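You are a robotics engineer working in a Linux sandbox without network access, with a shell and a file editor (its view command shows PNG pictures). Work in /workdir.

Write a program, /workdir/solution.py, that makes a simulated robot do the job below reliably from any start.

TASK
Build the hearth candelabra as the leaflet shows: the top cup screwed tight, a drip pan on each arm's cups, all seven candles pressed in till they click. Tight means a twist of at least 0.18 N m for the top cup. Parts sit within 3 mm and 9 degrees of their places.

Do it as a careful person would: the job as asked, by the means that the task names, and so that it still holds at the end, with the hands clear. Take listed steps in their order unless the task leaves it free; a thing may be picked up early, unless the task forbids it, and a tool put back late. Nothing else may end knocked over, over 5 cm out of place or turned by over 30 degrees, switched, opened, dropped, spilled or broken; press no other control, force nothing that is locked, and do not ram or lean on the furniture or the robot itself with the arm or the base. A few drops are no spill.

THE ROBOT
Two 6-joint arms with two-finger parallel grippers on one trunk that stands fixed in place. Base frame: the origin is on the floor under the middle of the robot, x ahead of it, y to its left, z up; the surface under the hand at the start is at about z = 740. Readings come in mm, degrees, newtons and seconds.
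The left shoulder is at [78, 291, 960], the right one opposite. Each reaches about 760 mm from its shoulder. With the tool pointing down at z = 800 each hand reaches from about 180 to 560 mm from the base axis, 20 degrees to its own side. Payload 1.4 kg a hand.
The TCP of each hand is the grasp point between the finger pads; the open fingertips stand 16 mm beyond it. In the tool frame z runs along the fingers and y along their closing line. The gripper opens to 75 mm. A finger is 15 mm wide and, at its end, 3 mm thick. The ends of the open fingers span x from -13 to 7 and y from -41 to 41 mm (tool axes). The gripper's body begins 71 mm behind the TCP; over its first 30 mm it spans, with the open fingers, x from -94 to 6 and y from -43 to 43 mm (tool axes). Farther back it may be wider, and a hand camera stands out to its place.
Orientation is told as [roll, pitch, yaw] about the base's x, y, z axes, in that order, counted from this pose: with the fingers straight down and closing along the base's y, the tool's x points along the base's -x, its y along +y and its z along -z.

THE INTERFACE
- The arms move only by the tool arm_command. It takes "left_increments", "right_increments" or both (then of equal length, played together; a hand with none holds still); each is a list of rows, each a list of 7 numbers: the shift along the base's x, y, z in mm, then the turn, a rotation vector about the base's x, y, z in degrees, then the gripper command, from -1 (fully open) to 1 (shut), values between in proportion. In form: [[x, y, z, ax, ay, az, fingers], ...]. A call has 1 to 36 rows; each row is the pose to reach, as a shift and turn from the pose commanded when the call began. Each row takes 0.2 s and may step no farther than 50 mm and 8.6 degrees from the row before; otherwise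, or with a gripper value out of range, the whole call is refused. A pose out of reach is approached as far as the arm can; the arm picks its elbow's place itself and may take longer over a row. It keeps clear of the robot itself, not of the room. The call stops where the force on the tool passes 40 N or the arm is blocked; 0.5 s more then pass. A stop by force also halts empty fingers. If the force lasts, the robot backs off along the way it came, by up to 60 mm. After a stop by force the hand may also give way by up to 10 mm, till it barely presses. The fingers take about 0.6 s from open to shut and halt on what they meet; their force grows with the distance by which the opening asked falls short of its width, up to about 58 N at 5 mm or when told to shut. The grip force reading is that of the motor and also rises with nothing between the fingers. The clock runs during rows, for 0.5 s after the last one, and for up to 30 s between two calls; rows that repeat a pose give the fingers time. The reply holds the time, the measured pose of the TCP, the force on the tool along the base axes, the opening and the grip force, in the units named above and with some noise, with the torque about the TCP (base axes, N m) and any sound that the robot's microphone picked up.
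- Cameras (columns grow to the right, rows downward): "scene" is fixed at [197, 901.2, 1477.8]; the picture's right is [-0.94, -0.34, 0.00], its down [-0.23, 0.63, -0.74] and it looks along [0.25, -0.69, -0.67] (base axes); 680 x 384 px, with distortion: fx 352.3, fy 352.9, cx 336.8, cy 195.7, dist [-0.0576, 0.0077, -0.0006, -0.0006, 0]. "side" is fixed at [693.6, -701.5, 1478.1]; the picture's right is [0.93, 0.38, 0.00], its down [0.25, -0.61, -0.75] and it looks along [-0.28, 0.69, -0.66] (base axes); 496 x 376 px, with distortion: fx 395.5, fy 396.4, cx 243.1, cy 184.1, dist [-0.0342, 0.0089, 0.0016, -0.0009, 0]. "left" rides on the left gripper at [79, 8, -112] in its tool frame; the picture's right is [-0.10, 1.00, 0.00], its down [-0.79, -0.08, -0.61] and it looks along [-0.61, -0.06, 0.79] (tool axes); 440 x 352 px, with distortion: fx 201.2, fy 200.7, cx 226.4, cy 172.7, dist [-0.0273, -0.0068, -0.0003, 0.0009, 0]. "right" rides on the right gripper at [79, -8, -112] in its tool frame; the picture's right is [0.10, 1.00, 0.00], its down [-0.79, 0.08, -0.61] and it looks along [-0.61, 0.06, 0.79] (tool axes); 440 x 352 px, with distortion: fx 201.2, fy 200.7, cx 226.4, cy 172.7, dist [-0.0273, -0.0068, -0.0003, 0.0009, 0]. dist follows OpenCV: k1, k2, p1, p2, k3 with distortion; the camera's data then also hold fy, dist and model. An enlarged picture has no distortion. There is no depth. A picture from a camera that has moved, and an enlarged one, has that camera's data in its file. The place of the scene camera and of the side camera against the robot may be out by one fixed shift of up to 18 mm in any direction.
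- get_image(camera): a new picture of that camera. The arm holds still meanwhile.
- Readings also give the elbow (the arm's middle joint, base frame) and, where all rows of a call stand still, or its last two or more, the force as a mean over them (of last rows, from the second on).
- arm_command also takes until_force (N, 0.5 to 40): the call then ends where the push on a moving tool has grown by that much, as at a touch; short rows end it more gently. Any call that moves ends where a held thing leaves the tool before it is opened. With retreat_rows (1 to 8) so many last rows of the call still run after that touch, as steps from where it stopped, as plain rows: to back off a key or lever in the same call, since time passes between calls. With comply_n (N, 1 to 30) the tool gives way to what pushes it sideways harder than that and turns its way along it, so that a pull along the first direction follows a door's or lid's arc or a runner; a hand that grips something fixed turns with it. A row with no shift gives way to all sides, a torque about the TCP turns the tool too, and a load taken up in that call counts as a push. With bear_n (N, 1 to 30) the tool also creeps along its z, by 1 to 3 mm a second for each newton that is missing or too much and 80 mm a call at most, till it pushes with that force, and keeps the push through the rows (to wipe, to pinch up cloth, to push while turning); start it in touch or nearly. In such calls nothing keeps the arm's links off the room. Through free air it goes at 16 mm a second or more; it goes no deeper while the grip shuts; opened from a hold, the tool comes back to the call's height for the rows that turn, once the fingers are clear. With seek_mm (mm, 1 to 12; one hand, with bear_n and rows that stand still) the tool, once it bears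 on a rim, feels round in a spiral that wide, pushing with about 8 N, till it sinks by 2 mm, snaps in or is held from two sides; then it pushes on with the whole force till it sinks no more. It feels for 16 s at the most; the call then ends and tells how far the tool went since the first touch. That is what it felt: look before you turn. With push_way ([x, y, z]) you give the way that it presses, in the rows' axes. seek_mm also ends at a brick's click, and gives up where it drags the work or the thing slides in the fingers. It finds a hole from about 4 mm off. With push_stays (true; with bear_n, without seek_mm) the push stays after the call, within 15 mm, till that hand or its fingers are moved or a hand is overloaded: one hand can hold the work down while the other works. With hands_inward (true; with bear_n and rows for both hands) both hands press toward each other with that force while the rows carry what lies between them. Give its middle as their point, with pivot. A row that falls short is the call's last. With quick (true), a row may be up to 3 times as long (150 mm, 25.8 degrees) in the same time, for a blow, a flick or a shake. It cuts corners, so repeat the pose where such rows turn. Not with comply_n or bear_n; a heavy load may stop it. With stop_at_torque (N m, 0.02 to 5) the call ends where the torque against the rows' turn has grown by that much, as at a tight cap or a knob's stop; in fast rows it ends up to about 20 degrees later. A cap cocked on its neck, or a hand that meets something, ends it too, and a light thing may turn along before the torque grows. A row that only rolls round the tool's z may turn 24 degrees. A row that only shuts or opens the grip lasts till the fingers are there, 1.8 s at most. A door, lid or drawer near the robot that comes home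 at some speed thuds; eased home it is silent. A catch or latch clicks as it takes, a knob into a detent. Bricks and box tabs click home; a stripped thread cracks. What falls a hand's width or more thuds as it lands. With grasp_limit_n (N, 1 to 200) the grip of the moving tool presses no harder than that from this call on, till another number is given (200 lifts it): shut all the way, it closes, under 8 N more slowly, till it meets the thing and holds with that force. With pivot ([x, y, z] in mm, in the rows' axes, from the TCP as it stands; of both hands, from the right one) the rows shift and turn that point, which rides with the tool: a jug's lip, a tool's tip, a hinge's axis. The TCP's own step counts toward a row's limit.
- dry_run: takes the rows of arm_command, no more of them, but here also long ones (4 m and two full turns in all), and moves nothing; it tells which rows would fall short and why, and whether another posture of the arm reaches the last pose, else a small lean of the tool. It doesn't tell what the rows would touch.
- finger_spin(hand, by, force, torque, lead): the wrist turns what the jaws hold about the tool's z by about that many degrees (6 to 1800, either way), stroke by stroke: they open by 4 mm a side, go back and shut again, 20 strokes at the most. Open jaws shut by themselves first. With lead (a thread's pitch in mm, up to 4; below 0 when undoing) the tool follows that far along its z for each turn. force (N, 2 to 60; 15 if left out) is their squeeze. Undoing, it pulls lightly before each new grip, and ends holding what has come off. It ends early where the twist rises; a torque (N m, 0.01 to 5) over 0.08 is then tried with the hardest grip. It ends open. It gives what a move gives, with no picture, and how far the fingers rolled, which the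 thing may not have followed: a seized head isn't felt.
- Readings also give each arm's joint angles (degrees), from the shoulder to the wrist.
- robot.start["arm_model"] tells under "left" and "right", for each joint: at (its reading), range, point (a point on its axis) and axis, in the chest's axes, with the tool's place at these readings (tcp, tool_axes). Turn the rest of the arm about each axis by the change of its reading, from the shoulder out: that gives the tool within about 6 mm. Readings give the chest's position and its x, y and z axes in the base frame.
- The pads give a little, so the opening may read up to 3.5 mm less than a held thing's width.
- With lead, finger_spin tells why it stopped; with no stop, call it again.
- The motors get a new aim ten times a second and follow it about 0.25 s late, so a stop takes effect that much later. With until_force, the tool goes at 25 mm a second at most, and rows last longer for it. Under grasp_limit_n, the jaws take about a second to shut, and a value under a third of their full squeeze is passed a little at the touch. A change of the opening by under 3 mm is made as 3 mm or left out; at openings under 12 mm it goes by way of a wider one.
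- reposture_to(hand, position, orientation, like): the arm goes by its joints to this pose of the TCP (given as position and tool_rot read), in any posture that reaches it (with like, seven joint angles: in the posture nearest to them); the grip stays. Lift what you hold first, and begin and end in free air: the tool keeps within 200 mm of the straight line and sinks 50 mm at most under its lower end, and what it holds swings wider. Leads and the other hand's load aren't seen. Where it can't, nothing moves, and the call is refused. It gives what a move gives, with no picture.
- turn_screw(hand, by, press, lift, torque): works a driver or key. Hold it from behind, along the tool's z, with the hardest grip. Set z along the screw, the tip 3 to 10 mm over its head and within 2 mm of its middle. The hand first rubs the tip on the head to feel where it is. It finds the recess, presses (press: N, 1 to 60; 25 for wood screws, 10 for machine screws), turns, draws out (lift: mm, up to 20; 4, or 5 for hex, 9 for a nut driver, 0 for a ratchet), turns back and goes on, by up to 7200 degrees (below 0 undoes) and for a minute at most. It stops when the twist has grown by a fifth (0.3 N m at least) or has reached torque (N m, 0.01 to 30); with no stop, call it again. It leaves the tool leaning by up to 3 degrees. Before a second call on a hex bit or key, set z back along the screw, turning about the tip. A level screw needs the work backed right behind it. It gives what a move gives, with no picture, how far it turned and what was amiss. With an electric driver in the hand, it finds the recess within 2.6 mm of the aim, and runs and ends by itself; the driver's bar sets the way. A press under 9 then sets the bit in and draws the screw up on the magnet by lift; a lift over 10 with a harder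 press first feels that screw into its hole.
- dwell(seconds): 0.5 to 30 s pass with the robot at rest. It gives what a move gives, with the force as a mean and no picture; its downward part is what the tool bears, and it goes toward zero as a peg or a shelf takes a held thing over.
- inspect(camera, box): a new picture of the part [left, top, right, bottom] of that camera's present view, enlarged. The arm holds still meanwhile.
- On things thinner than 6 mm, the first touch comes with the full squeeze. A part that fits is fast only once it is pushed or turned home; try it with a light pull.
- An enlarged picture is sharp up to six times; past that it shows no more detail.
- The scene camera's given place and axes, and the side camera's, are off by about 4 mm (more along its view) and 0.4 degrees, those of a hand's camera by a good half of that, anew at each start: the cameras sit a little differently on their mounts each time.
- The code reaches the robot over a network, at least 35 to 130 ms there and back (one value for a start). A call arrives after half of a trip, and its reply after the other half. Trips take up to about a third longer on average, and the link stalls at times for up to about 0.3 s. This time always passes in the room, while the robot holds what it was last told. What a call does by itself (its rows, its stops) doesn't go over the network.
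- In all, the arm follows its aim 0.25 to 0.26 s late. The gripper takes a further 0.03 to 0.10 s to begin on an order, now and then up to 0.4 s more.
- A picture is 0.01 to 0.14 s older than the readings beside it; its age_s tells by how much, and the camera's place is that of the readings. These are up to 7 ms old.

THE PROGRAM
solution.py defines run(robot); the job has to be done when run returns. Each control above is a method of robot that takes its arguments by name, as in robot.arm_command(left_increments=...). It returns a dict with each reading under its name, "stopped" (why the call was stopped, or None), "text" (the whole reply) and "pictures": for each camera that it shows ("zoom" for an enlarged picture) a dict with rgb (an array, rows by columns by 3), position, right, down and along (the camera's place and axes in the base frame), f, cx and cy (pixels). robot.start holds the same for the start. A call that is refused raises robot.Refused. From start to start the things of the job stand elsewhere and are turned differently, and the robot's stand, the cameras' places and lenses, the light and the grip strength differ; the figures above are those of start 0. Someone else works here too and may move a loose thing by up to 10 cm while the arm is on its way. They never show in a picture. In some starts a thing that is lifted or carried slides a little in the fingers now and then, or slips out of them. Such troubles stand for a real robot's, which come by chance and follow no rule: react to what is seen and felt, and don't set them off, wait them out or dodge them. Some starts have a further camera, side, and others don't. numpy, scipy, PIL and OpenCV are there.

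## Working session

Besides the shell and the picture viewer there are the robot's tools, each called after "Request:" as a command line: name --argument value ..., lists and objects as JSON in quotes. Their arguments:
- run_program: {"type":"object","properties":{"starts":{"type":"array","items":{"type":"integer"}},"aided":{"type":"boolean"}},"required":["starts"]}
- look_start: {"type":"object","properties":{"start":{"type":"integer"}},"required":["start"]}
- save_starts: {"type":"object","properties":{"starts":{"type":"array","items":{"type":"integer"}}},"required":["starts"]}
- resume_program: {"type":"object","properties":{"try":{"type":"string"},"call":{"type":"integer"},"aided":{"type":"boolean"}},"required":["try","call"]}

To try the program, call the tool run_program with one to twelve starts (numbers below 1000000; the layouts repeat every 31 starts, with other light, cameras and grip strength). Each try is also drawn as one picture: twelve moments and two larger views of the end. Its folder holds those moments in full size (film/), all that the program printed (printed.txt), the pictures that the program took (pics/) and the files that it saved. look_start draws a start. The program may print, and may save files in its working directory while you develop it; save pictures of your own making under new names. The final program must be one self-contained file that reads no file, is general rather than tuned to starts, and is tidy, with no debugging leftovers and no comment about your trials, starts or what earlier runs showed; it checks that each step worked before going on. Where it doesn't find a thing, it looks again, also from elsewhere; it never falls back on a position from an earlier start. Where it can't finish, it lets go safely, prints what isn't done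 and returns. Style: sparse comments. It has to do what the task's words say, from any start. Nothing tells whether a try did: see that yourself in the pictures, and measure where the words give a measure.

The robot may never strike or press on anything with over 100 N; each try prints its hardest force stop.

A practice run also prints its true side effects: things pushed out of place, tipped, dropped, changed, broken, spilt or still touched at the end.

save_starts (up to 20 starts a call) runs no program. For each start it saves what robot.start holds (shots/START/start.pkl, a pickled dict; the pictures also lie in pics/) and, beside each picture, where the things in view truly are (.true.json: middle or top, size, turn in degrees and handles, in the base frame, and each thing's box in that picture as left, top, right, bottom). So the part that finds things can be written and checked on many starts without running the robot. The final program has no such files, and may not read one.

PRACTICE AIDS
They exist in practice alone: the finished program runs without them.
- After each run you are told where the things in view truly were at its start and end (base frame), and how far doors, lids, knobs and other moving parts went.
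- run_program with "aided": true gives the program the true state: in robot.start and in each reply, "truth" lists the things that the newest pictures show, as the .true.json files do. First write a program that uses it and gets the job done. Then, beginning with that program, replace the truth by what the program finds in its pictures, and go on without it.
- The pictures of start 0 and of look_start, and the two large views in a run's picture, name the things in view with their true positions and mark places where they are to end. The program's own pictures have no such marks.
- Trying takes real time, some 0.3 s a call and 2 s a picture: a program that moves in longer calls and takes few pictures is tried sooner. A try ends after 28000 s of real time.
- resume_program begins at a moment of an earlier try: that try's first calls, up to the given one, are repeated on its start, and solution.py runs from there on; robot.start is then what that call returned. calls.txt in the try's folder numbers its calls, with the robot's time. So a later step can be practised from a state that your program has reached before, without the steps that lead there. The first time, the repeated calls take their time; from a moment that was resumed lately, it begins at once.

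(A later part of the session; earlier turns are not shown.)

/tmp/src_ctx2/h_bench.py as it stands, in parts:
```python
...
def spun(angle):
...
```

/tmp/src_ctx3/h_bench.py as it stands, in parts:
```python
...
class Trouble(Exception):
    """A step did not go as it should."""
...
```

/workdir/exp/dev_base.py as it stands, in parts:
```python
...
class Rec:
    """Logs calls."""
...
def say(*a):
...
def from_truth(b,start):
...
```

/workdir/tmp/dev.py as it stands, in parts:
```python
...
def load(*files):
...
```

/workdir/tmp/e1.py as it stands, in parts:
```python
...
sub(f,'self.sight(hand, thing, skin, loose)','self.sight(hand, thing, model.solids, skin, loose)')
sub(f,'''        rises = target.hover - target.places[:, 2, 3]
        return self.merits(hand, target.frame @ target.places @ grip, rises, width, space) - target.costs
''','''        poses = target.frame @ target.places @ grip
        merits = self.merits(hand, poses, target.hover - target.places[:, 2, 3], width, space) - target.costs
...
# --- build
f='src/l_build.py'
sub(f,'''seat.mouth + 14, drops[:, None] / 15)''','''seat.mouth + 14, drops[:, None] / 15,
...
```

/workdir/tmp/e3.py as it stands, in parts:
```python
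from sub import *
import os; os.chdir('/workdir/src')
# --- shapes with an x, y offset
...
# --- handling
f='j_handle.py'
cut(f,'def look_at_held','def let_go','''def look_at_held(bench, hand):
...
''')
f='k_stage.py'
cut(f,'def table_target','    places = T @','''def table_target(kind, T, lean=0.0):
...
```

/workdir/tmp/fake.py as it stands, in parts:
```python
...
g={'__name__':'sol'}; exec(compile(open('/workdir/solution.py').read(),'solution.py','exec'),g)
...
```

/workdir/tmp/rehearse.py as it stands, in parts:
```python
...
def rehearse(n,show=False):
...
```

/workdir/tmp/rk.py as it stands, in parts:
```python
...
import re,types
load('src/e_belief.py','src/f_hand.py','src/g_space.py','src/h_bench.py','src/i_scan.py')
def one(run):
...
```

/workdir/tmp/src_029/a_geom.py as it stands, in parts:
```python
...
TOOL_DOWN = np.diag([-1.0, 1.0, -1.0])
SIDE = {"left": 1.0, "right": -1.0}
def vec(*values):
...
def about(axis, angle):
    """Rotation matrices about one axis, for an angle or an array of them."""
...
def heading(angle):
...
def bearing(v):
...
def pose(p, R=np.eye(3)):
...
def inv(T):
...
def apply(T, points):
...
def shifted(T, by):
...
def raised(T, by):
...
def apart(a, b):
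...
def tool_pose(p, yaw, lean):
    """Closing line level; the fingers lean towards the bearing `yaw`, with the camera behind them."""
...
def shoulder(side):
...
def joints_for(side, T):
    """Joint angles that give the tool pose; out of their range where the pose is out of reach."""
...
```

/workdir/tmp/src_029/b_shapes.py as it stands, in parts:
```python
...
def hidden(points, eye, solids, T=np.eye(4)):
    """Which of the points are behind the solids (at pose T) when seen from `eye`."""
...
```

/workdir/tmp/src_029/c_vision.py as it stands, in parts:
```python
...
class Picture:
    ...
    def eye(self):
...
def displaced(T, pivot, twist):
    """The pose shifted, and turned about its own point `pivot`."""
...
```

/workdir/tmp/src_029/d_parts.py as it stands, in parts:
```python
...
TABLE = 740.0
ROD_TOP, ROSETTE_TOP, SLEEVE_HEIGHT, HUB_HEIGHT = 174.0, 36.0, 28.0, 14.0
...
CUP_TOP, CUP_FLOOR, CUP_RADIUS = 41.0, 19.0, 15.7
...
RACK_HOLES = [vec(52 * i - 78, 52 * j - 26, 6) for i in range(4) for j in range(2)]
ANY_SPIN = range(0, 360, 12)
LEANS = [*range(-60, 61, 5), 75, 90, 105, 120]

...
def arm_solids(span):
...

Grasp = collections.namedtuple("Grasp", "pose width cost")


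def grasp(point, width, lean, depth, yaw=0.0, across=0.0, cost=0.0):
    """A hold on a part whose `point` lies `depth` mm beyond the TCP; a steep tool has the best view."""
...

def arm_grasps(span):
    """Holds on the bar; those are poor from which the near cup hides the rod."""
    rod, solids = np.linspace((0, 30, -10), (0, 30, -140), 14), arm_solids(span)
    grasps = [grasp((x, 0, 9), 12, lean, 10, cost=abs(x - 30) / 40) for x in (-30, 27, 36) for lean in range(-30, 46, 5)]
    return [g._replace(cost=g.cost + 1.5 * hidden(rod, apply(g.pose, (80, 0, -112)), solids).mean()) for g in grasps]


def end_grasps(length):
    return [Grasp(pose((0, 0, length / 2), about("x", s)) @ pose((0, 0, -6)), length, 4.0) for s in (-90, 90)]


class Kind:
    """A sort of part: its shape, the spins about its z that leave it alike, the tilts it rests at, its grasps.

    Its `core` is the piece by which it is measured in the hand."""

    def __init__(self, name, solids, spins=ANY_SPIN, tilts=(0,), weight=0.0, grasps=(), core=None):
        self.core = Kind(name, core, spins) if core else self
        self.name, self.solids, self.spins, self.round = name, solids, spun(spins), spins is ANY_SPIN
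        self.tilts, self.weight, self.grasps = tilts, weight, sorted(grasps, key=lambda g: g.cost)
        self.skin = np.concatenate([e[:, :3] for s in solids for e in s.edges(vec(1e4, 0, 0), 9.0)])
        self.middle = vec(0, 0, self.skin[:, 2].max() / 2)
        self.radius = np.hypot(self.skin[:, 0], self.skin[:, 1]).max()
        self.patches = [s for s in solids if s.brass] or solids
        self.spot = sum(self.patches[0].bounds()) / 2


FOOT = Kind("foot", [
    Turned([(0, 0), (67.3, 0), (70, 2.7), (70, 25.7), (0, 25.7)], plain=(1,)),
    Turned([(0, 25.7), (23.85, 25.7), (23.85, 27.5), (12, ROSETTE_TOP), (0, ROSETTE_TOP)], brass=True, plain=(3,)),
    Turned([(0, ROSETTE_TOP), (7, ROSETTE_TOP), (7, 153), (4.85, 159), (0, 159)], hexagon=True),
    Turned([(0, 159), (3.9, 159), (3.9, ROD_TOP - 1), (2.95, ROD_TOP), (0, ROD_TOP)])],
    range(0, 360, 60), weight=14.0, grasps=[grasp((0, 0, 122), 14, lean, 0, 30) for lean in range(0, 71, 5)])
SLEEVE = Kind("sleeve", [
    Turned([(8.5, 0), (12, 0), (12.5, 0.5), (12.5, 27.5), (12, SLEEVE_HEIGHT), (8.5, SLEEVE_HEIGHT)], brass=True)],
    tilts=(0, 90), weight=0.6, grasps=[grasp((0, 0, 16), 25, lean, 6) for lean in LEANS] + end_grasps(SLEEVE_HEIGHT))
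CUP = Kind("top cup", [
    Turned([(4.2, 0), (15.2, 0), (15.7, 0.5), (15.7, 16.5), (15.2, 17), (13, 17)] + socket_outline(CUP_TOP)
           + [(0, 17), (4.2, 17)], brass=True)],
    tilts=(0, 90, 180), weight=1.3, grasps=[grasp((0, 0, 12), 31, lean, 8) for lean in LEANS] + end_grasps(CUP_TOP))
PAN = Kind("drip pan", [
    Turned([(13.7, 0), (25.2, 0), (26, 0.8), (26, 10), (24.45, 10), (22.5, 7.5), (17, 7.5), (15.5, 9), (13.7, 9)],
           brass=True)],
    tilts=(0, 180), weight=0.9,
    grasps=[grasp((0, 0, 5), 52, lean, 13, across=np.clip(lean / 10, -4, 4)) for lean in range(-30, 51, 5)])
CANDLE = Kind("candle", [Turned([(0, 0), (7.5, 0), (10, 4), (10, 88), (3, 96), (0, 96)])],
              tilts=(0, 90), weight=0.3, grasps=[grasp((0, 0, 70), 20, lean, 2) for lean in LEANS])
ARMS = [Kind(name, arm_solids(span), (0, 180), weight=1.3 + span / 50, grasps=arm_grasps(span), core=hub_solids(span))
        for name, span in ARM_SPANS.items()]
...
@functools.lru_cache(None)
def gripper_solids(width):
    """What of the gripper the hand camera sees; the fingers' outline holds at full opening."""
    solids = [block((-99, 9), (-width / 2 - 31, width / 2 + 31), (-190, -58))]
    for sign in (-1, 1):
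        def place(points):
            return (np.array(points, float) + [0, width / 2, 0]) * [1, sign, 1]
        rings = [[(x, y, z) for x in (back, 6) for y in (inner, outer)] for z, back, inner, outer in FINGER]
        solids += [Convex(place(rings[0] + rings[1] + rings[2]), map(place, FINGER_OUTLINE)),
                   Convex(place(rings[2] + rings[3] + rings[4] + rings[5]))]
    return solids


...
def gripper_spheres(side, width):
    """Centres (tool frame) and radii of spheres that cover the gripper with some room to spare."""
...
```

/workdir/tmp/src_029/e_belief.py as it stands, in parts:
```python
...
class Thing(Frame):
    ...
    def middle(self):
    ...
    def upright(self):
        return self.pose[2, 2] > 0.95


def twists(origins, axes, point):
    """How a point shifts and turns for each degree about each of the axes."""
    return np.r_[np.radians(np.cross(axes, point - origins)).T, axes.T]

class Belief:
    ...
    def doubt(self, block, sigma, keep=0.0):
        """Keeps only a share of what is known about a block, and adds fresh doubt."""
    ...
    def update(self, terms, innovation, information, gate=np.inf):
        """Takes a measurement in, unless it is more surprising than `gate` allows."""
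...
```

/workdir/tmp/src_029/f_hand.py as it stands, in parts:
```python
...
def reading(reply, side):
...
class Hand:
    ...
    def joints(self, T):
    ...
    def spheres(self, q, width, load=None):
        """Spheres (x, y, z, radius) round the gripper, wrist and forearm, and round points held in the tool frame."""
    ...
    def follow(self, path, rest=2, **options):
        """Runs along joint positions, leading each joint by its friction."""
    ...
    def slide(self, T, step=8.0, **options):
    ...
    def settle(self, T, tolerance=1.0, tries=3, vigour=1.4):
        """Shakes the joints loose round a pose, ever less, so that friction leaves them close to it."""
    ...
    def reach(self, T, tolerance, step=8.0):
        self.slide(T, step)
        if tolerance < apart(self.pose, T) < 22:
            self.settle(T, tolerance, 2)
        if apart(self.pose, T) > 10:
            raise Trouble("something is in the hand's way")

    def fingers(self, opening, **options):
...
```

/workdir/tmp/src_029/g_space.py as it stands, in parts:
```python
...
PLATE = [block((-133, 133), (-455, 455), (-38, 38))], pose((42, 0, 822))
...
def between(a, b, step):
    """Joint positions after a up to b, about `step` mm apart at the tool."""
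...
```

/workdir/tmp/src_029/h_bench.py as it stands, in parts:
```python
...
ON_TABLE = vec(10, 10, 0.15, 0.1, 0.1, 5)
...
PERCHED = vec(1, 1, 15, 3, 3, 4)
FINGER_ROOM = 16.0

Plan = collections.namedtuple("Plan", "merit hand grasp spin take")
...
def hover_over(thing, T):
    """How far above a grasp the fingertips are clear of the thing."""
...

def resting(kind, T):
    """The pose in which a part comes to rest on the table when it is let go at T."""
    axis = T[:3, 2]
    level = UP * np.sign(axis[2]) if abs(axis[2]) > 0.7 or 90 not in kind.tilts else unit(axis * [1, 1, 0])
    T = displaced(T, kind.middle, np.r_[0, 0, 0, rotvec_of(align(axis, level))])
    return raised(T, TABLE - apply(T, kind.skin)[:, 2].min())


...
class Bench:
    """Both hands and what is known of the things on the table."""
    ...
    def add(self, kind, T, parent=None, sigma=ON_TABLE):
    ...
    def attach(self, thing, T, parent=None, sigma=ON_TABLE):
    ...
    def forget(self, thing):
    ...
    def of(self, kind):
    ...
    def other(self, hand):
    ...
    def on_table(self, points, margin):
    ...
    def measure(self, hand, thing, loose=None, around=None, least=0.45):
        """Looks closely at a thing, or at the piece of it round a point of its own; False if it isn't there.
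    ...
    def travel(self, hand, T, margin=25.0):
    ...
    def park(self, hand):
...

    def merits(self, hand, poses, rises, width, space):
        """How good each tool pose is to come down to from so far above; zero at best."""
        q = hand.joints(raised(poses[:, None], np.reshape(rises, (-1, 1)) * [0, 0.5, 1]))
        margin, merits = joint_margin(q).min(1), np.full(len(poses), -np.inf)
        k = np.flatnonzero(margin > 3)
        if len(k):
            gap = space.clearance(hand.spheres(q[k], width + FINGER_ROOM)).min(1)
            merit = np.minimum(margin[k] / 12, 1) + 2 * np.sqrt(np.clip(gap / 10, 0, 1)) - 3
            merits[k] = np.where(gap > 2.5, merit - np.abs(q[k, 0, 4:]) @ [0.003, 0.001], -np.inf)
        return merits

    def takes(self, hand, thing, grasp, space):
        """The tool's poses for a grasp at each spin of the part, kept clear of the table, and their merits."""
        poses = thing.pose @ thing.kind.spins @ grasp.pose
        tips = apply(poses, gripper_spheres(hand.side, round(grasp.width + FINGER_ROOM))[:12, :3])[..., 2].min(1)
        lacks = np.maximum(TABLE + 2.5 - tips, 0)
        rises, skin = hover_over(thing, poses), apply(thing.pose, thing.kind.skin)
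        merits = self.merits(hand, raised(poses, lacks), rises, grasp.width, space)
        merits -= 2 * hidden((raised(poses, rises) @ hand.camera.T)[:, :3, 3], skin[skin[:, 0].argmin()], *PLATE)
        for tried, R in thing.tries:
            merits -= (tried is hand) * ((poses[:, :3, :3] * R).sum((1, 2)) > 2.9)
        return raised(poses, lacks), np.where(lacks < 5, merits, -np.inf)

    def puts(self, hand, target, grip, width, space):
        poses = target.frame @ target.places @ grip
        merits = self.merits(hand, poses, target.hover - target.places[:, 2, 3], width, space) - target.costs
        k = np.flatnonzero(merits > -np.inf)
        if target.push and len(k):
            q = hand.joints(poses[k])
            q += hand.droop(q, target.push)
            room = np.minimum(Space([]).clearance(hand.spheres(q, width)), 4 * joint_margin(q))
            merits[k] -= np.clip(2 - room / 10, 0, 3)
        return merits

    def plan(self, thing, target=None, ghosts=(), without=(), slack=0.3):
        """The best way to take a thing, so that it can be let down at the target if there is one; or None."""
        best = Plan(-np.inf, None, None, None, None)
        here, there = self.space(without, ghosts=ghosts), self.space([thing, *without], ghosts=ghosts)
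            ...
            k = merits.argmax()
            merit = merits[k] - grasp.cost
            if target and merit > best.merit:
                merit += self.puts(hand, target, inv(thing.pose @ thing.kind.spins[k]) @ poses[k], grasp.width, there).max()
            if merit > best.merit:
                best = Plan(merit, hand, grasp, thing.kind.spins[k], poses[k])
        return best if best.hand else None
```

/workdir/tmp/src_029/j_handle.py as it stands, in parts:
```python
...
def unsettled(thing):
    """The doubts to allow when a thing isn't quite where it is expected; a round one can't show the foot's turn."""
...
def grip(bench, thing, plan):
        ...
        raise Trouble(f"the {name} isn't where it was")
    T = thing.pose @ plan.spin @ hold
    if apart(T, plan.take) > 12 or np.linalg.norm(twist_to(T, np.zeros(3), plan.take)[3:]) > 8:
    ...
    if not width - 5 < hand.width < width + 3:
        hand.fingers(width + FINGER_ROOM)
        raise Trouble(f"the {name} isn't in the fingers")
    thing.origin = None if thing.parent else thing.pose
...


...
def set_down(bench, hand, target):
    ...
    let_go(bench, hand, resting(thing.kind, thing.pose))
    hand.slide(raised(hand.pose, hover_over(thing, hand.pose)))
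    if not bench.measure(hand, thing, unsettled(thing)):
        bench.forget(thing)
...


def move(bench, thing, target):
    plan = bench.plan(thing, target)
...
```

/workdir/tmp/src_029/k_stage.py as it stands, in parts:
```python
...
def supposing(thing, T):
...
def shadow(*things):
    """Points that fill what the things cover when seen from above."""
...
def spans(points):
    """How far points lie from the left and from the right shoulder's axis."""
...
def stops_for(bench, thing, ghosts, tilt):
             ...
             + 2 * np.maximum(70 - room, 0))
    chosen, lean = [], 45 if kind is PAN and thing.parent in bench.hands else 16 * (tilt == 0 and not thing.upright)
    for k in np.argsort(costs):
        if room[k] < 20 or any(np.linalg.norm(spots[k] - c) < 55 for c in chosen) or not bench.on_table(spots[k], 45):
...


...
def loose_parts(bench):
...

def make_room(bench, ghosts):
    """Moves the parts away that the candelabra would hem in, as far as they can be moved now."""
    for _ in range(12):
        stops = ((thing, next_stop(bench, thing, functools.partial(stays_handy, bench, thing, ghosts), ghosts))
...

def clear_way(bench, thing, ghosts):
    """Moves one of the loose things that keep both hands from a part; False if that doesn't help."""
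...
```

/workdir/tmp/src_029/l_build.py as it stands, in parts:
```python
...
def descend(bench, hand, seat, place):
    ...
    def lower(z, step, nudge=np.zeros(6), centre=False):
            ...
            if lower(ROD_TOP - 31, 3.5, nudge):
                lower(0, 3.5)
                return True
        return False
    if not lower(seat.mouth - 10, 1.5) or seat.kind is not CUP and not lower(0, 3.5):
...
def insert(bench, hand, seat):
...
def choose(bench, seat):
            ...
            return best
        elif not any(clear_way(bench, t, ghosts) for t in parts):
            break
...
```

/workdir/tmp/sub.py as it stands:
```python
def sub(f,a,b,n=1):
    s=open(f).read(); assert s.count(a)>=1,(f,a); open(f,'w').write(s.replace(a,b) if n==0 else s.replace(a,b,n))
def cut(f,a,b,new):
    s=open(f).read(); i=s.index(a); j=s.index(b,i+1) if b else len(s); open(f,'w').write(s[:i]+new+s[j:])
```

```bash
cd /workdir && export OMP_NUM_THREADS=1 OPENBLAS_NUM_THREADS=1 && cat > tmp/st2.py <<'EOF'
from dev import *
import re
load('src/a_geom.py','src/b_shapes.py','src/c_vision.py','src/d_parts.py','src/e_belief.py','src/f_hand.py')
rows=[]
for run in sorted(glob.glob('/workdir/runs/02[89]*')):
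    calls,_=pickle.load(open(run+'/log.pkl','rb')); cmd={}; lastq={}
    for n,name,k,r in calls:
        if name=='reposture_to':
            cmd[k['hand']]=pose(k['position'],Rotation.from_euler('xyz',k['orientation'],degrees=True).as_matrix()@TOOL_DOWN)
        for s in SIDE:
            if name=='arm_command' and s+'_increments' in k and s in cmd:
                R=np.array(k[s+'_increments']); qs=np.array([joints_for(s,displaced(cmd[s],np.zeros(3),x[:6])) for x in R]); cmd[s]=displaced(cmd[s],np.zeros(3),R[-1][:6])
                if r['stopped'] or 'out of reach' in r['text']: cmd[s]=reading(r,s); continue
                q=joints_for(s,reading(r,s))
                if len(R)==17 and np.abs(qs[0]-qs[2]).max()>2: rows.append((run[-11:],n,s,qs[-1],q-qs[-1],lastq[s]-qs[-1],np.linalg.norm((cmd[s][:3,3]-shoulder(s))[:2]),r[s+'_gripper_width'],r[s+'_finger_force']))
            if s+'_position' in r: lastq[s]=joints_for(s,reading(r,s))
pickle.dump(rows,open('/workdir/tmp/st2.pkl','wb'))
for x in rows:
    if x[0].endswith('start86') and x[1] in (274,275,595,596): print(x[1],x[3],x[4],x[5],round(x[6]))
E=np.array([x[4] for x in rows]); B=np.array([x[5] for x in rows]); r=np.array([x[6] for x in rows]); ff=np.array([x[8] for x in rows])
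for a,b in ((0,300),(300,380),(380,450),(450,520),(520,580),(580,800)):
    k=(r>=a)&(r<b)&(np.abs(E).max(1)<4); print(a,b,k.sum(),'mean',E[k].mean(0),'sd',E[k].std(0),'corr w before',np.array([np.corrcoef(E[k,j],B[k,j])[0,1] for j in range(6)]))
EOF
cd tmp && python3 st2.py
```

```text
274 [39.58 68.7  38.14 52.34  2.46  9.1 ] [-0.12 -0.43  2.11 -0.41  0.09 -0.02] [-0.23  0.2  -0.84  0.49  0.15  0.  ] 563
275 [39.65 69.02 37.51 52.58  2.41  9.1 ] [-0.05  0.09  2.42 -0.91 -0.12 -0.04] [-0.19 -0.75  2.73 -0.65  0.14 -0.02] 564
595 [-24.18  76.16  34.56  30.61 -37.9  -37.16] [-0.07  0.37 -2.36  1.33 -0.04  0.11] [-0.17 -0.66  1.08 -0.31  0.15  0.26] 643
596 [-24.14  76.09  35.38  29.98 -37.88 -37.25] [-0.05  1.28 -0.43  0.83 -0.    0.06] [-0.11  0.45 -3.18  1.97 -0.06  0.2 ] 642
0 300 140 mean [-0.    0.24  0.22 -0.04 -0.05  0.  ] sd [0.11 0.19 0.21 0.18 0.26 0.13] corr w before [ 0.28 -0.14 -0.13 -0.17  0.3   0.35]
300 380 581 mean [ 0.01  0.37  0.29 -0.07  0.01 -0.01] sd [0.13 0.49 0.38 0.44 0.38 0.13] corr w before [0.21 0.21 0.03 0.15 0.26 0.39]
380 450 837 mean [ 0.01  0.66  0.45 -0.04  0.01 -0.02] sd [0.09 0.78 0.6  0.71 0.39 0.14] corr w before [ 0.28  0.39 -0.07  0.2   0.25  0.52]
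450 520 547 mean [ 0.01  0.29  0.3   0.    0.01 -0.01] sd [0.09 0.32 0.46 0.29 0.12 0.12] corr w before [0.21 0.18 0.03 0.14 0.24 0.18]
520 580 329 mean [0.01 0.2  0.34 0.01 0.02 0.02] sd [0.08 0.39 0.61 0.38 0.1  0.12] corr w before [0.31 0.33 0.02 0.11 0.5  0.58]
580 800 88 mean [0.02 0.19 0.3  0.02 0.03 0.  ] sd [0.09 0.42 0.71 0.44 0.17 0.12] corr w before [ 0.13  0.25 -0.06  0.19  0.28  0.43]
```

```bash
cd /workdir && export OMP_NUM_THREADS=1 OPENBLAS_NUM_THREADS=1 && python3 - <<'EOF'
import sys; sys.path.insert(0,'tmp')
from sub import *
sub('src/f_hand.py','''            self.settle(T, tolerance, 2)
        if apart(self.pose, T) > 10:''','''            self.settle(T, tolerance, 2)
        if apart(self.pose, T) > 15:''')
sub('src/l_build.py','''                lower(0, 3.5)
                return True
''','''                # A ring that sticks further down is let go there.
                all(lower(z, 3.5, nudge) for z in np.arange(ROD_TOP - 61, place[2, 3] - 30, -30))
                return True
''')
EOF
./build.sh src/*.py exp/dev_base.py && python3 tmp/rehearse.py 12 43 74 48 57 79 109 2>&1 | tail -20; cat tmp/lay.py | head -30
```

```text
43 Stopped: no drip pan can be brought to its place. Not done: drip pan on the short arm, can [380. 120.] 15 moves 5 ['top cup', 'top cup'] [(-3.28, 'long arm', '0.33'), (-1.62, 'sleeve 1', '0.44')] {' no drip pan can be brought to its place'} 11s
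12 Stopped: no drip pan can be brought to its place. Not done: drip pan on the short arm, can [335.  60.] 45 moves 4 ['top cup'] [(-3.03, 'long arm', '0.40'), (-1.62, 'sleeve 1', '0.44')] {' no drip pan can be brought to its place'} 11s
48 Stopped: no top cup can be brought to its place. Not done: top cup, drip pan on the long a [380. 100.] 120 moves 3 [] [(-2.89, 'sleeve 3', '2.25'), (-1.81, 'long arm', '0.26')] {' no top cup can be brought to its place'} 10s
74 Stopped: no drip pan can be brought to its place. Not done: drip pan on the short arm, can [365.  80.] 30 moves 4 ['top cup'] [(-3.16, 'long arm', '0.33'), (-1.62, 'sleeve 1', '0.44')] {' no drip pan can be brought to its place'} 11s
57 Stopped: no top cup can be brought to its place. Not done: top cup, drip pan on the long a [395. 180.] 0 moves 4 [] [(-1.72, 'sleeve 1', '0.44'), (-1.01, 'sleeve 2', '0.25')] {' no top cup can be brought to its place'} 10s
79 Stopped: no top cup can be brought to its place. Not done: top cup, drip pan on the long a [395. 100.] 120 moves 3 [] [(-2.8, 'sleeve 3', '2.25'), (-2.58, 'long arm', '0.19')] {' no top cup can be brought to its place'} 12s
109 Stopped: no drip pan can be brought to its place. Not done: drip pan on the short arm, can [410. 140.] 165 moves 4 ['top cup'] [(-2.85, 'short arm', '2.52'), (-2.75, 'drip pan on the medium arm', '2.25')] {' no drip pan can be brought to its place'} 10s
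import sys; sys.path.insert(0,'/workdir/tmp')
import numpy as np, cv2
def plan_view(g,things,label='',k=.27,extra=()):
    W,H=int(1400*k),int(640*k); im=np.full((H,W,3),235,np.uint8)
    px=lambda P:np.c_[(800-P[:,1])*k,(780-P[:,0])*k]
    for s in g['SIDE']:
        c=px(g['shoulder'](s)[None])[0]
        for r in (425,):cv2.circle(im,tuple(int(v) for v in c),int(r*k),(200,200,255),1)
    col={'foot':(150,150,150),'rack':(190,140,80),'candle':(255,255,255),'top cup':(255,0,0),'sleeve':(0,130,0),'drip pan':(230,180,0)}
    for t,ghost in [(t,0) for t in things]+[(t,1) for t in extra]:
        for s in t.kind.solids:
            P=np.concatenate(s.hulls()); h=cv2.convexHull((px(g['apply'](t.pose,P))*16).astype(np.int32))
            if ghost: cv2.polylines(im,[h],True,(255,0,255),1,cv2.LINE_AA,4)
            else: cv2.fillConvexPoly(im,h,col.get(t.kind.name,(30,30,30)),cv2.LINE_AA,4)
    cv2.drawMarker(im,tuple(int(v) for v in px(np.array([[350,0]]))[0]),(0,0,255),cv2.MARKER_CROSS,8)
    cv2.putText(im,str(label),(3,12),0,.4,(0,0,0),1); cv2.rectangle(im,(0,0),(W-1,H-1),(0,0,0),1)
    return im
def grid(ims,cols,out='/workdir/tmp/a.png'):
    ims=list(ims)+[ims[0]*0]*(-len(ims)%cols)
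    cv2.imwrite(out,np.vstack([np.hstack(ims[i:i+cols]) for i in range(0,len(ims),cols)])[...,::-1])
if __name__=='__main__':
    import fake; g=fake.g; ims=[]
    for n in range(31):
        b=g['Bench'](fake.R(n)); g['from_truth'](b,n); ims.append(plan_view(g,b.things,n))
    grid(ims,4)
```

View /workdir/tmp/a.png

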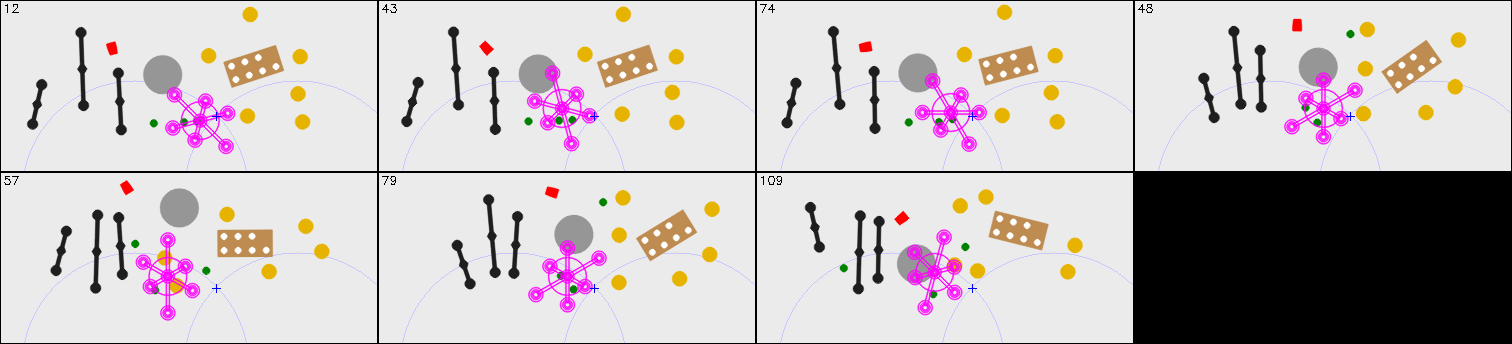

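Request:
save_starts --starts '[105,136,167,198,110,141,172,203,234,119,150,181,212,243,109,140,171,202,122,153]'

```text
shots/105: start.pkl, pics/000_scene.true.json, pics/000_right.true.json, pics/000_left.true.json, pics/000_side.true.json
shots/136: start.pkl, pics/000_scene.true.json, pics/000_right.true.json, pics/000_left.true.json, pics/000_side.true.json
shots/167: start.pkl, pics/000_scene.true.json, pics/000_right.true.json, pics/000_left.true.json, pics/000_side.true.json
shots/198: start.pkl, pics/000_scene.true.json, pics/000_right.true.json, pics/000_left.true.json, pics/000_side.true.json
shots/110: start.pkl, pics/000_scene.true.json, pics/000_right.true.json, pics/000_left.true.json, pics/000_side.true.json
shots/141: start.pkl, pics/000_scene.true.json, pics/000_right.true.json, pics/000_left.true.json, pics/000_side.true.json
shots/172: start.pkl, pics/000_scene.true.json, pics/000_right.true.json, pics/000_left.true.json, pics/000_side.true.json
shots/203: start.pkl, pics/000_scene.true.json, pics/000_right.true.json, pics/000_left.true.json, pics/000_side.true.json
shots/234: start.pkl, pics/000_scene.true.json, pics/000_right.true.json, pics/000_left.true.json, pics/000_side.true.json
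shots/119: start.pkl, pics/000_scene.true.json, pics/000_right.true.json, pics/000_left.true.json, pics/000_side.true.json
shots/150: start.pkl, pics/000_scene.true.json, pics/000_right.true.json, pics/000_left.true.json, pics/000_side.true.json
shots/181: start.pkl, pics/000_scene.true.json, pics/000_right.true.json, pics/000_left.true.json, pics/000_side.true.json
shots/212: start.pkl, pics/000_scene.true.json, pics/000_right.true.json, pics/000_left.true.json, pics/000_side.true.json
shots/243: start.pkl, pics/000_scene.true.json, pics/000_right.true.json, pics/000_left.true.json, pics/000_side.true.json
shots/109: start.pkl, pics/000_scene.true.json, pics/000_right.true.json, pics/000_left.true.json, pics/000_side.true.json
shots/140: start.pkl, pics/000_scene.true.json, pics/000_right.true.json, pics/000_left.true.json, pics/000_side.true.json
shots/171: start.pkl, pics/000_scene.true.json, pics/000_right.true.json, pics/000_left.true.json, pics/000_side.true.json
shots/202: start.pkl, pics/000_scene.true.json, pics/000_right.true.json, pics/000_left.true.json, pics/000_side.true.json
shots/122: start.pkl, pics/000_scene.true.json, pics/000_right.true.json, pics/000_left.true.json, pics/000_side.true.json
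shots/153: start.pkl, pics/000_scene.true.json, pics/000_right.true.json, pics/000_left.true.json, pics/000_side.true.json
```

```bash
cd /workdir && python3 - <<'EOF'
import json,glob
for L,ns in ((12,(12,105,136,167,198)),(17,(17,110,141,172,203,234)),(26,(26,119,150,181,212,243)),(16,(16,109,140,171,202)),(29,(29,122,153))):
    for n in ns:
        seen={}
        for f in glob.glob(f'shots/{n}/pics/*.true.json'):
            for t in json.load(open(f))['things']: seen[(t['name'],tuple(t['centre']))]=t
        c=[t for t in seen.values() if t['name']=='top cup'][0]; p=max((t for t in seen.values() if t['name']=='drip pan'),key=lambda t:t['centre'][0]); f=[t for t in seen.values() if 'foot' in t['name']][0]
        print(L,n,'cup',c['centre'][:2],c['yaw'],'pan',p['centre'][:2],p['yaw'],'foot',f['centre'][:2],f['yaw'])
EOF
```

```text
12 12 cup [602.0, 386.0] -165.0 pan [728.0, -125.0] -71.0 foot [505.0, 199.0] -134.0
12 105 cup [602.0, 386.0] -165.0 pan [728.0, -125.0] -71.0 foot [505.0, 199.0] -134.0
12 136 cup [602.0, 386.0] -165.0 pan [728.0, -125.0] -71.0 foot [505.0, 199.0] -134.0
12 167 cup [602.0, 386.0] -165.0 pan [728.0, -125.0] -71.0 foot [505.0, 199.0] -134.0
12 198 cup [602.0, 386.0] -165.0 pan [728.0, -125.0] -71.0 foot [505.0, 199.0] -134.0
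17 17 cup [693.0, 169.0] 57.0 pan [680.0, -87.0] -159.0 foot [538.0, 91.0] -176.0
17 110 cup [693.0, 169.0] 57.0 pan [680.0, -87.0] -159.0 foot [538.0, 91.0] -176.0
17 141 cup [693.0, 169.0] 57.0 pan [680.0, -87.0] -159.0 foot [538.0, 91.0] -176.0
17 172 cup [693.0, 169.0] 57.0 pan [680.0, -87.0] -159.0 foot [538.0, 91.0] -176.0
17 203 cup [693.0, 169.0] 57.0 pan [680.0, -87.0] -159.0 foot [538.0, 91.0] -176.0
17 234 cup [693.0, 169.0] 57.0 pan [680.0, -87.0] -159.0 foot [538.0, 91.0] -176.0
26 26 cup [717.0, 327.0] -156.0 pan [622.0, -47.0] 92.0 foot [638.0, 125.0] -53.0
26 119 cup [717.0, 327.0] -156.0 pan [622.0, -47.0] 92.0 foot [638.0, 125.0] -53.0
26 150 cup [717.0, 327.0] -156.0 pan [622.0, -47.0] 92.0 foot [638.0, 125.0] -53.0
26 181 cup [717.0, 327.0] -156.0 pan [622.0, -47.0] 92.0 foot [638.0, 125.0] -53.0
26 212 cup [717.0, 327.0] -156.0 pan [622.0, -47.0] 92.0 foot [638.0, 125.0] -53.0
26 243 cup [717.0, 327.0] -156.0 pan [622.0, -47.0] 92.0 foot [638.0, 125.0] -53.0
16 16 cup [592.0, 240.0] 152.0 pan [677.0, -65.0] 49.0 foot [426.0, 191.0] -100.0
16 109 cup [592.0, 240.0] 152.0 pan [677.0, -65.0] 49.0 foot [426.0, 191.0] -100.0
16 140 cup [592.0, 240.0] 152.0 pan [677.0, -65.0] 49.0 foot [426.0, 191.0] -100.0
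16 171 cup [592.0, 240.0] 152.0 pan [677.0, -65.0] 49.0 foot [426.0, 191.0] -100.0
16 202 cup [592.0, 240.0] 152.0 pan [677.0, -65.0] 49.0 foot [426.0, 191.0] -100.0
29 29 cup [343.0, 19.0] 63.0 pan [686.0, -247.0] -115.0 foot [459.0, -1.0] 92.0
29 122 cup [343.0, 19.0] 63.0 pan [686.0, -247.0] -115.0 foot [459.0, -1.0] 92.0
29 153 cup [343.0, 19.0] 63.0 pan [686.0, -247.0] -115.0 foot [459.0, -1.0] 92.0
```

```bash
cd /workdir && export OMP_NUM_THREADS=1 OPENBLAS_NUM_THREADS=1 && cat > tmp/far.py <<'EOF'
import sys; sys.path.insert(0,'/workdir/tmp')
import fake; g=fake.g; globals().update({k:v for k,v in g.items() if not k.startswith('__')})
r=fake.R(0); R=g['REC']=Rec(r); b=Bench(R)
def reach(kind,tilt,yaw):
    for rad in range(760,400,-10):
        b.things=[]; T=resting(kind,pose((60+rad,300,TABLE),about('z',yaw)@about('y',tilt))@pose(-kind.middle)); t=b.add(kind,T)
        if b.plan(t,slack=np.inf): return rad
print('pan',reach(PAN,0,0),'sleeve',reach(SLEEVE,0,0),'cup up',reach(CUP,0,0),'cup down',reach(CUP,180,0),'foot',[reach(FOOT,0,y) for y in (0,15,30)],'candle',reach(CANDLE,0,0))
for k in (CUP,SLEEVE,CANDLE): print(k.name,[reach(k,90,y) for y in range(0,181,15)])
for k in ARMS: print(k.name,[reach(k,0,y) for y in range(0,91,15)])
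import glob,json,collections
M=collections.defaultdict(list)
for n in range(31):
    b.things=[]; from_truth(b,n)
    for t in b.things: M[t.kind.name].append(int(spans(t.middle).min()))
for k,v in M.items(): print(k,sorted(v)[-8:])
EOF
python3 tmp/far.py
```

```text
pan 690 sleeve 690 cup up 690 cup down None foot [700, 720, 730] candle 710
top cup [620, 630, 630, 620, 640, 650, 660, 650, 640, 660, 680, 680, 680]
sleeve [600, 600, 590, 620, 640, 650, 660, 650, 640, 640, 670, 680, 690]
candle [None, None, None, None, None, None, None, None, None, None, None, None, None]
long arm [700, 690, 670, 640, 600, 540, 520]
medium arm [700, 690, 670, 640, 600, 540, 520]
short arm [700, 690, 670, 640, 600, 550, 520]
foot [501, 504, 521, 527, 527, 528, 541, 603]
sleeve [620, 625, 630, 636, 640, 655, 661, 669]
long arm [460, 467, 474, 483, 495, 505, 505, 559]
medium arm [447, 457, 460, 485, 501, 508, 514, 553]
short arm [503, 504, 514, 522, 534, 535, 564, 573]
drip pan [616, 618, 620, 628, 643, 655, 660, 690]
top cup [548, 555, 566, 567, 575, 639, 646, 657]
rack [506, 511, 515, 518, 534, 540, 555, 576]
candle [576, 587, 589, 591, 596, 608, 625, 625]
```

```bash
cd /workdir && export OMP_NUM_THREADS=1 OPENBLAS_NUM_THREADS=1 && cat > tmp/e4.py <<'EOF'
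from sub import *
import os; os.chdir('/workdir/src')
f='d_parts.py'
sub(f,'LEANS = [*range(-60, 61, 5), 75, 90, 105, 120]','LEANS = [*range(-60, 61, 5), *range(70, 181, 10)]')
sub(f,'''Grasp = collections.namedtuple("Grasp", "pose width cost")
''','''# The fingers come down `room` wider than the part. With a `skew` they turn it into line as they shut.
Grasp = collections.namedtuple("Grasp", "pose width cost room skew", defaults=(FINGER_ROOM, np.eye(4)))
''')
sub(f,'ANY_SPIN =','FINGER_ROOM = 16.0\nANY_SPIN =')
cut(f,'def arm_grasps','class Kind','''def arm_grasps(span):
    """Holds on the bar and across the hub; those are poor from which the near cup hides the rod."""
    rod, solids = np.linspace((0, 30, -10), (0, 30, -140), 14), arm_solids(span)
    grasps = [grasp((x, 0, 9), 12, lean, 10, cost=abs(x - 30) / 40) for x in (-30, 27, 36) for lean in range(-30, 46, 5)]
    grasps += [grasp((0, 0, 9), 27, lean, 10, yaw, cost=5) for yaw in (-30, 30) for lean in range(0, 46, 5)]
    return [g._replace(cost=g.cost + 1.5 * hidden(rod, apply(g.pose, (80, 0, -112)), solids).mean()) for g in grasps]


def round_grasps(width, length, z, depth):
    """Holds on the side of a round part at a height, and on its ends."""
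    ends = [Grasp(pose((0, 0, length / 2), about("x", s)) @ pose((0, 0, -6)), length, 4.0) for s in (-90, 90)]
    return [grasp((0, 0, z), width, lean, depth) for lean in LEANS] + ends


def with_skews(grasps):
    """Adds holds with which a part that lies far off and askew is still reached."""
    def skewed(g, angle):
        at = apply(g.pose, (0, 0, 6))
        return g._replace(cost=g.cost + 6, room=30.0, skew=pose(at, about("x", angle)) @ pose(-at))
    return grasps + [skewed(g, angle) for g in grasps if 0.6 < abs(g.pose[2, 2]) < 0.8 for angle in (-25, 25)]


''')
sub(f,'grasps=[grasp((0, 0, 16), 25, lean, 6) for lean in LEANS] + end_grasps(SLEEVE_HEIGHT))','grasps=with_skews(round_grasps(25, SLEEVE_HEIGHT, 16, 6)))')
sub(f,'grasps=[grasp((0, 0, 12), 31, lean, 8) for lean in LEANS] + end_grasps(CUP_TOP))','grasps=with_skews(round_grasps(31, CUP_TOP, 12, 8)))')
sub(f,'''              tilts=(0, 90), weight=0.3, grasps=[grasp((0, 0, 70), 20, lean, 2) for lean in LEANS])''',
'''              tilts=(0, 90), weight=0.3,
              grasps=[grasp((0, 0, 70), 20, lean, 2 if lean < 40 else 6) for lean in LEANS if lean < 145])''')
f='h_bench.py'
sub(f,'FINGER_ROOM = 16.0\n','')
sub(f,'def merits(self, hand, poses, rises, width, space):','def merits(self, hand, poses, rises, opening, space):')
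sub(f,'hand.spheres(q[k], width + FINGER_ROOM)','hand.spheres(q[k], opening)')
sub(f,'target.places[:, 2, 3], width, space)','target.places[:, 2, 3], width + FINGER_ROOM, space)')
sub(f,'''        merits = self.merits(hand, poses, target.hover - target.places[:, 2, 3], width + FINGER_ROOM, space) - target.costs
''','''        rises = target.hover - target.places[:, 2, 3]
        merits = self.merits(hand, poses, rises, width + FINGER_ROOM, space) - target.costs
''')
cut(f,'    def takes(','    def puts','''    def takes(self, hand, thing, grasp, space):
        """The tool's poses for a grasp at each spin of the part, kept clear of the table, and their merits."""
        opening, skin = grasp.width + grasp.room, apply(thing.pose, thing.kind.skin)
        poses = thing.pose @ thing.kind.spins @ grasp.skew @ grasp.pose
        lacks = lacking(hand, poses, opening)
        poses, rises = raised(poses, lacks), hover_over(thing, poses)
        merits = self.merits(hand, poses, rises, opening, space) - thing.failures_with(hand, poses)
        merits -= 2 * hidden((raised(poses, rises) @ hand.camera.T)[:, :3, 3], skin[skin[:, 0].argmin()], *PLATE)
        return poses, np.where(lacks < 5, merits, -np.inf)

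''')
sub(f,'''def resting(kind, T):''','''def lacking(hand, poses, opening):
    """How far tool poses have to be raised for the fingertips to clear the table."""
    tips = apply(poses, gripper_spheres(hand.side, round(opening))[:12, :3])
    return np.maximum(TABLE + 2.5 - tips[..., 2].min(-1), 0)


def resting(kind, T):''')
sub(f,'''            merit = merits[k] - grasp.cost
''','''            merit, spin = merits[k] - grasp.cost, thing.kind.spins[k] @ grasp.skew
''')
sub(f,'inv(thing.pose @ thing.kind.spins[k]) @ poses[k]','inv(thing.pose @ spin) @ poses[k]')
sub(f,'Plan(merit, hand, grasp, thing.kind.spins[k], poses[k])','Plan(merit, hand, grasp, spin, poses[k])')
f='e_belief.py'
sub(f,'''        return self.pose[2, 2] > 0.95
''','''        return self.pose[2, 2] > 0.95

    def failures_with(self, hand, poses):
        """How often each tool pose has been tried on it, or one much like it."""
        return sum((poses[:, :3, :3] * R).sum((1, 2)) > 2.9 for tried, R in self.tries if tried is hand)
''')
f='j_handle.py'
cut(f,'def grip','    T = thing.pose @ plan.spin @ hold','''def approach(bench, hand, thing, T, rise, opening):
    """Brings a hand over the pose in which it is to take a thing, and looks closely at that from there."""
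    thing.tries.append((hand, T[:3, :3]))
    bench.park(bench.other(hand))
    hand.opening = opening
    bench.travel(hand, raised(T, rise))
    bench.belief.doubt(thing.root, ON_TABLE * [0.2, 0.2, 0, 0, 0, 0.3], 1.0)
    if not bench.measure(hand, thing, unsettled(thing)):
        if thing.seat is None and not any(t.seat for t in bench.things if t.root is thing):
            bench.forget(thing)
        raise Trouble(f"the {thing.kind.name} isn't where it was")


def grip(bench, thing, plan):
    hand, width, name = plan.hand, plan.grasp.width, thing.kind.name
    hold, rise = inv(thing.pose @ plan.spin) @ plan.take, hover_over(thing, plan.take)
    approach(bench, hand, thing, plan.take, rise, width + plan.grasp.room)
''')
sub(f,'''        hand.fingers(width + FINGER_ROOM)
''','''        hand.fingers(width + plan.grasp.room)
''')
cut(f,'''    hand.slide(raised(hand.pose, hover_over(thing, hand.pose)))
    if not bench.measure''','def move','''    leave(bench, hand, thing)


def leave(bench, hand, thing):
    hand.slide(raised(hand.pose, hover_over(thing, hand.pose)))
    if not bench.measure(hand, thing, unsettled(thing)):
        bench.forget(thing)
        raise Trouble(f"the {thing.kind.name} isn't where it was put")


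''')
f='k_stage.py'
sub(f,'''    chosen, lean = [], 45 if kind is PAN and thing.parent in bench.hands else 16 * (tilt == 0 and not thing.upright)
''','''    chosen, lean = [], 16 * (tilt == 0 and not thing.upright and kind is not CANDLE)
    if kind is PAN and thing.parent in bench.hands:
        lean = 45
''')
sub(f,'''def make_room(bench, ghosts):
    """Moves the parts away that the candelabra would hem in, as far as they can be moved now."""
''','''def drags(bench, pan, ghosts):
    """Ways for the shut fingertips to pull a pan by its hole to where it can be taken, as (merit, hand, tool poses)."""
    taken = cKDTree(shadow(*(t for t in [*bench.things, *ghosts] if t is not pan)))
    start, space = vec(*pan.middle[:2], TABLE), bench.space([pan])
    yaw, lean, roll = np.array(list(itertools.product((-30, 0, 30), range(20, 61, 10), range(-90, 91, 30)))).T
    for steps, angle in itertools.product((2, 4, 6, 8), range(0, 360, 30)):
        track = start + 30 * np.arange(steps + 1)[:, None] * heading(angle)
        if taken.query(track[1:, :2])[0].min() < 38 or not bench.on_table(track[-1], 45):
            continue
        with supposing(pan, pose(track[-1])):
            plan = bench.plan(pan, ghosts=ghosts)
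        for hand in bench.hands if plan else ():
            out = bearing(track - shoulder(hand.side))[:, None]
            poses = tool_pose(track[:, None], out + yaw, lean) @ spun(roll) @ pose((0, 0, -13))
            poses = raised(poses, lacking(hand, poses, 0))
            merits = np.min([bench.merits(hand, T, 25, 0, space) for T in poses], 0)
            merits -= (lean / 50) ** 2 + pan.failures_with(hand, poses[0])
            if merits.max() > -np.inf:
                yield merits.max() + plan.merit / 2 - steps / 8, hand, poses[:, merits.argmax()]


def drag(bench, pan, ghosts):
    """Pulls a pan that neither hand can take to a better place; False if there is no way to."""
    _, hand, poses = max(drags(bench, pan, ghosts), key=lambda way: way[0], default=(0, None, None))
    if hand is None:
        return False
    say("DRAG", pan.middle, poses[-1, :3, 3], hand.side, _, poses[0, :3, :3].ravel())
    before = pan.pose
    approach(bench, hand, pan, poses[0], 35, 0.0)
    if apart(before, pan.pose) > 12:
        raise Trouble("the drip pan has moved")
    poses = shifted(poses, (pan.pose - before)[:3, 3])
    hand.reach(raised(poses[0], 20), 3)
    hand.slide(raised(poses[0], -5), 3)
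    before = hand.pose
    hand.follow([q for a, b in zip(poses, poses[1:]) for q in between(hand.joints(a), hand.joints(b), 6)], push=2.0)
    bench.attach(pan, shifted(pan.pose, 0.92 * (hand.pose - before)[:3, 3] * [1, 1, 0]))
    leave(bench, hand, pan)
    return True


def make_room(bench, ghosts):
    """Moves the parts that are out of reach, or that the candelabra would hem in, as far as they can be moved now."""
    for pan in [t for t in loose_parts(bench) if t.kind is PAN]:
        if not bench.plan(pan, without=loose_parts(bench) + bench.of(FOOT), slack=np.inf):
            drag(bench, pan, ghosts)
''')
f='l_build.py'
sub(f,'elif not any(clear_way(bench, t, ghosts) for t in parts):','elif not any(t.kind is PAN and drag(bench, t, ghosts) or clear_way(bench, t, ghosts) for t in parts):')
EOF
cd tmp && python3 e4.py && cd .. && ./build.sh src/*.py exp/dev_base.py && python3 tmp/far.py && python3 tmp/rehearse.py 12 43 74 48 57 79 109 2>&1 | tail -20; grep -h DRAG /tmp/fake/notes{12,43,74,109}.txt
```

```text
pan 690 sleeve 690 cup up 690 cup down 600 foot [700, 720, 730] candle 740
top cup [700, 700, 690, 680, 670, 650, 660, 670, 690, 700, 700, 690, 680]
sleeve [680, 680, 680, 680, 660, 650, 660, 650, 660, 680, 690, 690, 690]
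candle [660, 660, 650, 620, 590, 550, 520, 540, 600, None, None, None, None]
long arm [700, 690, 670, 670, 650, 620, 590]
medium arm [700, 690, 670, 670, 650, 620, 590]
short arm [700, 690, 670, 670, 650, 620, 590]
foot [501, 504, 521, 527, 527, 528, 541, 603]
sleeve [620, 625, 630, 636, 640, 655, 661, 669]
long arm [460, 467, 474, 483, 495, 505, 505, 559]
medium arm [447, 457, 460, 485, 501, 508, 514, 553]
short arm [503, 504, 514, 522, 534, 535, 564, 573]
drip pan [616, 618, 620, 628, 643, 655, 660, 690]
top cup [548, 555, 566, 567, 575, 639, 646, 657]
rack [506, 511, 515, 518, 534, 540, 555, 576]
candle [576, 587, 589, 591, 596, 608, 625, 625]
12 The candelabra is built. [335.  60.] 45 moves 4 ['top cup'] [(-3.03, 'long arm', '0.40'), (-2.66, 'drip pan on the short arm', '2.25')]  12s
43 The candelabra is built. [380. 120.] 15 moves 5 ['top cup', 'top cup'] [(-3.28, 'long arm', '0.33'), (-1.64, 'candle on the medium arm', '1.36')]  13s
74 The candelabra is built. [365.  80.] 30 moves 4 ['top cup'] [(-3.16, 'long arm', '0.33'), (-2.15, 'drip pan on the short arm', '1.78')]  12s
48 The candelabra is built. [380. 100.] 120 moves 5 ['top cup', 'top cup'] [(-2.89, 'sleeve 3', '2.25'), (-2.51, 'drip pan on the short arm', '2.25')]  12s
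57 The candelabra is built. [395. 180.] 0 moves 6 ['top cup', 'top cup'] [(-2.96, 'drip pan on the short arm', '2.25'), (-1.98, 'candle in the top cup', '1.36')]  13s
79 Stopped: no top cup can be brought to its place. Not done: top cup, drip pan on the long a [395. 100.] 120 moves 3 [] [(-2.8, 'sleeve 3', '2.25'), (-2.58, 'long arm', '0.19')] {' no top cup can be brought to its place'} 17s
109 The candelabra is built. [410. 140.] 165 moves 4 ['top cup'] [(-3.04, 'candle on the short arm', '2.78'), (-2.85, 'short arm', '2.52')]  10s
[0 0s] DRAG [ 728. -125.  745.] [ 689.79 -178.54  756.69] right -2.76 [-0.25  0.74  0.62  0.97  0.19  0.16 -0.    0.64 -0.77]
[0 0s] DRAG [ 728.88 -107.05  745.  ] [ 719.11 -168.99  755.08] right -3.00 [-0.28  0.62  0.74  0.96  0.18  0.21 -0.    0.77 -0.64]
[51 0s] DRAG [ 728.7 -161.5  745. ] [ 628.74 -317.09  757.91] right -2.24 [-0.44 -0.49  0.75 -0.6   0.78  0.16 -0.66 -0.38 -0.64]
[0 0s] DRAG [ 736.19 -118.86  745.  ] [ 726.39 -180.61  755.08] right -3.21 [-0.26  0.62  0.74  0.97  0.17  0.2  -0.    0.77 -0.64]
[54 0s] DRAG [ 736.03 -173.3   745.  ] [ 674.22 -204.83  757.91] right -2.33 [-0.46 -0.48  0.75 -0.59  0.79  0.14 -0.66 -0.38 -0.64]
[0 0s] DRAG [689.21 -50.15 745.  ] [579.48  19.49 755.35] left -3.23 [ 0.61  0.65  0.44  0.66 -0.11 -0.74 -0.43  0.75 -0.5 ]
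```

```bash
cd /workdir && export OMP_NUM_THREADS=1 OPENBLAS_NUM_THREADS=1 && python3 - <<'EOF'
import sys; sys.path.insert(0,'tmp')
from sub import *
sub('src/d_parts.py','2 if lean < 40 else 6','2 if abs(lean) < 40 else 6')
sub('src/k_stage.py','plan.merit / 2 - steps / 8','plan.merit - steps / 8')
EOF
./build.sh src/*.py exp/dev_base.py && python3 tmp/far.py | sed -n 4p; cat > tmp/t10.py <<'EOF'
import sys; sys.path.insert(0,'/workdir/tmp')
import rehearse; g=rehearse.g
_c=g['choose']
def choose(b,seat):
    if seat.kind is g['CUP']:
        c=b.of(g['CUP']); 
        if c: print(c[0].middle,g['spans'](c[0].middle),g['bearing'](c[0].pose[:3,2])-g['bearing'](c[0].middle-g['shoulder']('left')),b.plan(c[0]),file=sys.stderr)
    return _c(b,seat)
g['choose']=choose
rehearse.rehearse(79)
EOF
python3 tmp/t10.py 2>&1 | cut -c1-200 | head
```

```text
candle [660, 660, 650, 620, 590, 550, 520, 550, 600, 650, 680, 700, 710]
[706.88 157.48 755.7 ] [662.4 792.3] 85.24800244037368 None
79 Stopped: no top cup can be brought to its place. Not done: top cup, drip pan on the long a [395. 100.] 120 moves 3 [] [(-2.8, 'sleeve 3', '2.25'), (-2.58, 'long arm', '0.19')] {' no top cup can be 
```

```bash
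cd /workdir && export OMP_NUM_THREADS=1 OPENBLAS_NUM_THREADS=1 && python3 - <<'EOF'
import sys; sys.path.insert(0,'tmp')
from sub import *
sub('src/d_parts.py','''    ends = [Grasp(pose((0, 0, length / 2), about("x", s)) @ pose((0, 0, -6)), length, 4.0) for s in (-90, 90)]
''','''    ends = [Grasp(spun(spin) @ pose((0, 0, length / 2), about("x", side)) @ pose((0, 0, -6)), length, 4.0)
            for side in (-90, 90) for spin in (0, 6)]
''')
EOF
./build.sh src/*.py exp/dev_base.py && python3 tmp/far.py | sed -n 2,3p; (timeout 570 python3 tmp/rehearse.py 31 93 > tmp/reh.txt 2>&1); grep -c built tmp/reh.txt; grep -v "is built" tmp/reh.txt | cut -c1-260; grep "{" tmp/reh.txt | grep built | sed 's/The candelabra.*)\]//' | cut -c1-200
```

```text
top cup [700, 700, 690, 680, 670, 670, 680, 670, 690, 700, 700, 690, 680]
sleeve [680, 680, 680, 680, 660, 670, 680, 670, 660, 680, 690, 690, 690]
62
38  {' there is no free way'} 12s
72  {' there is no free way'} 28s
```

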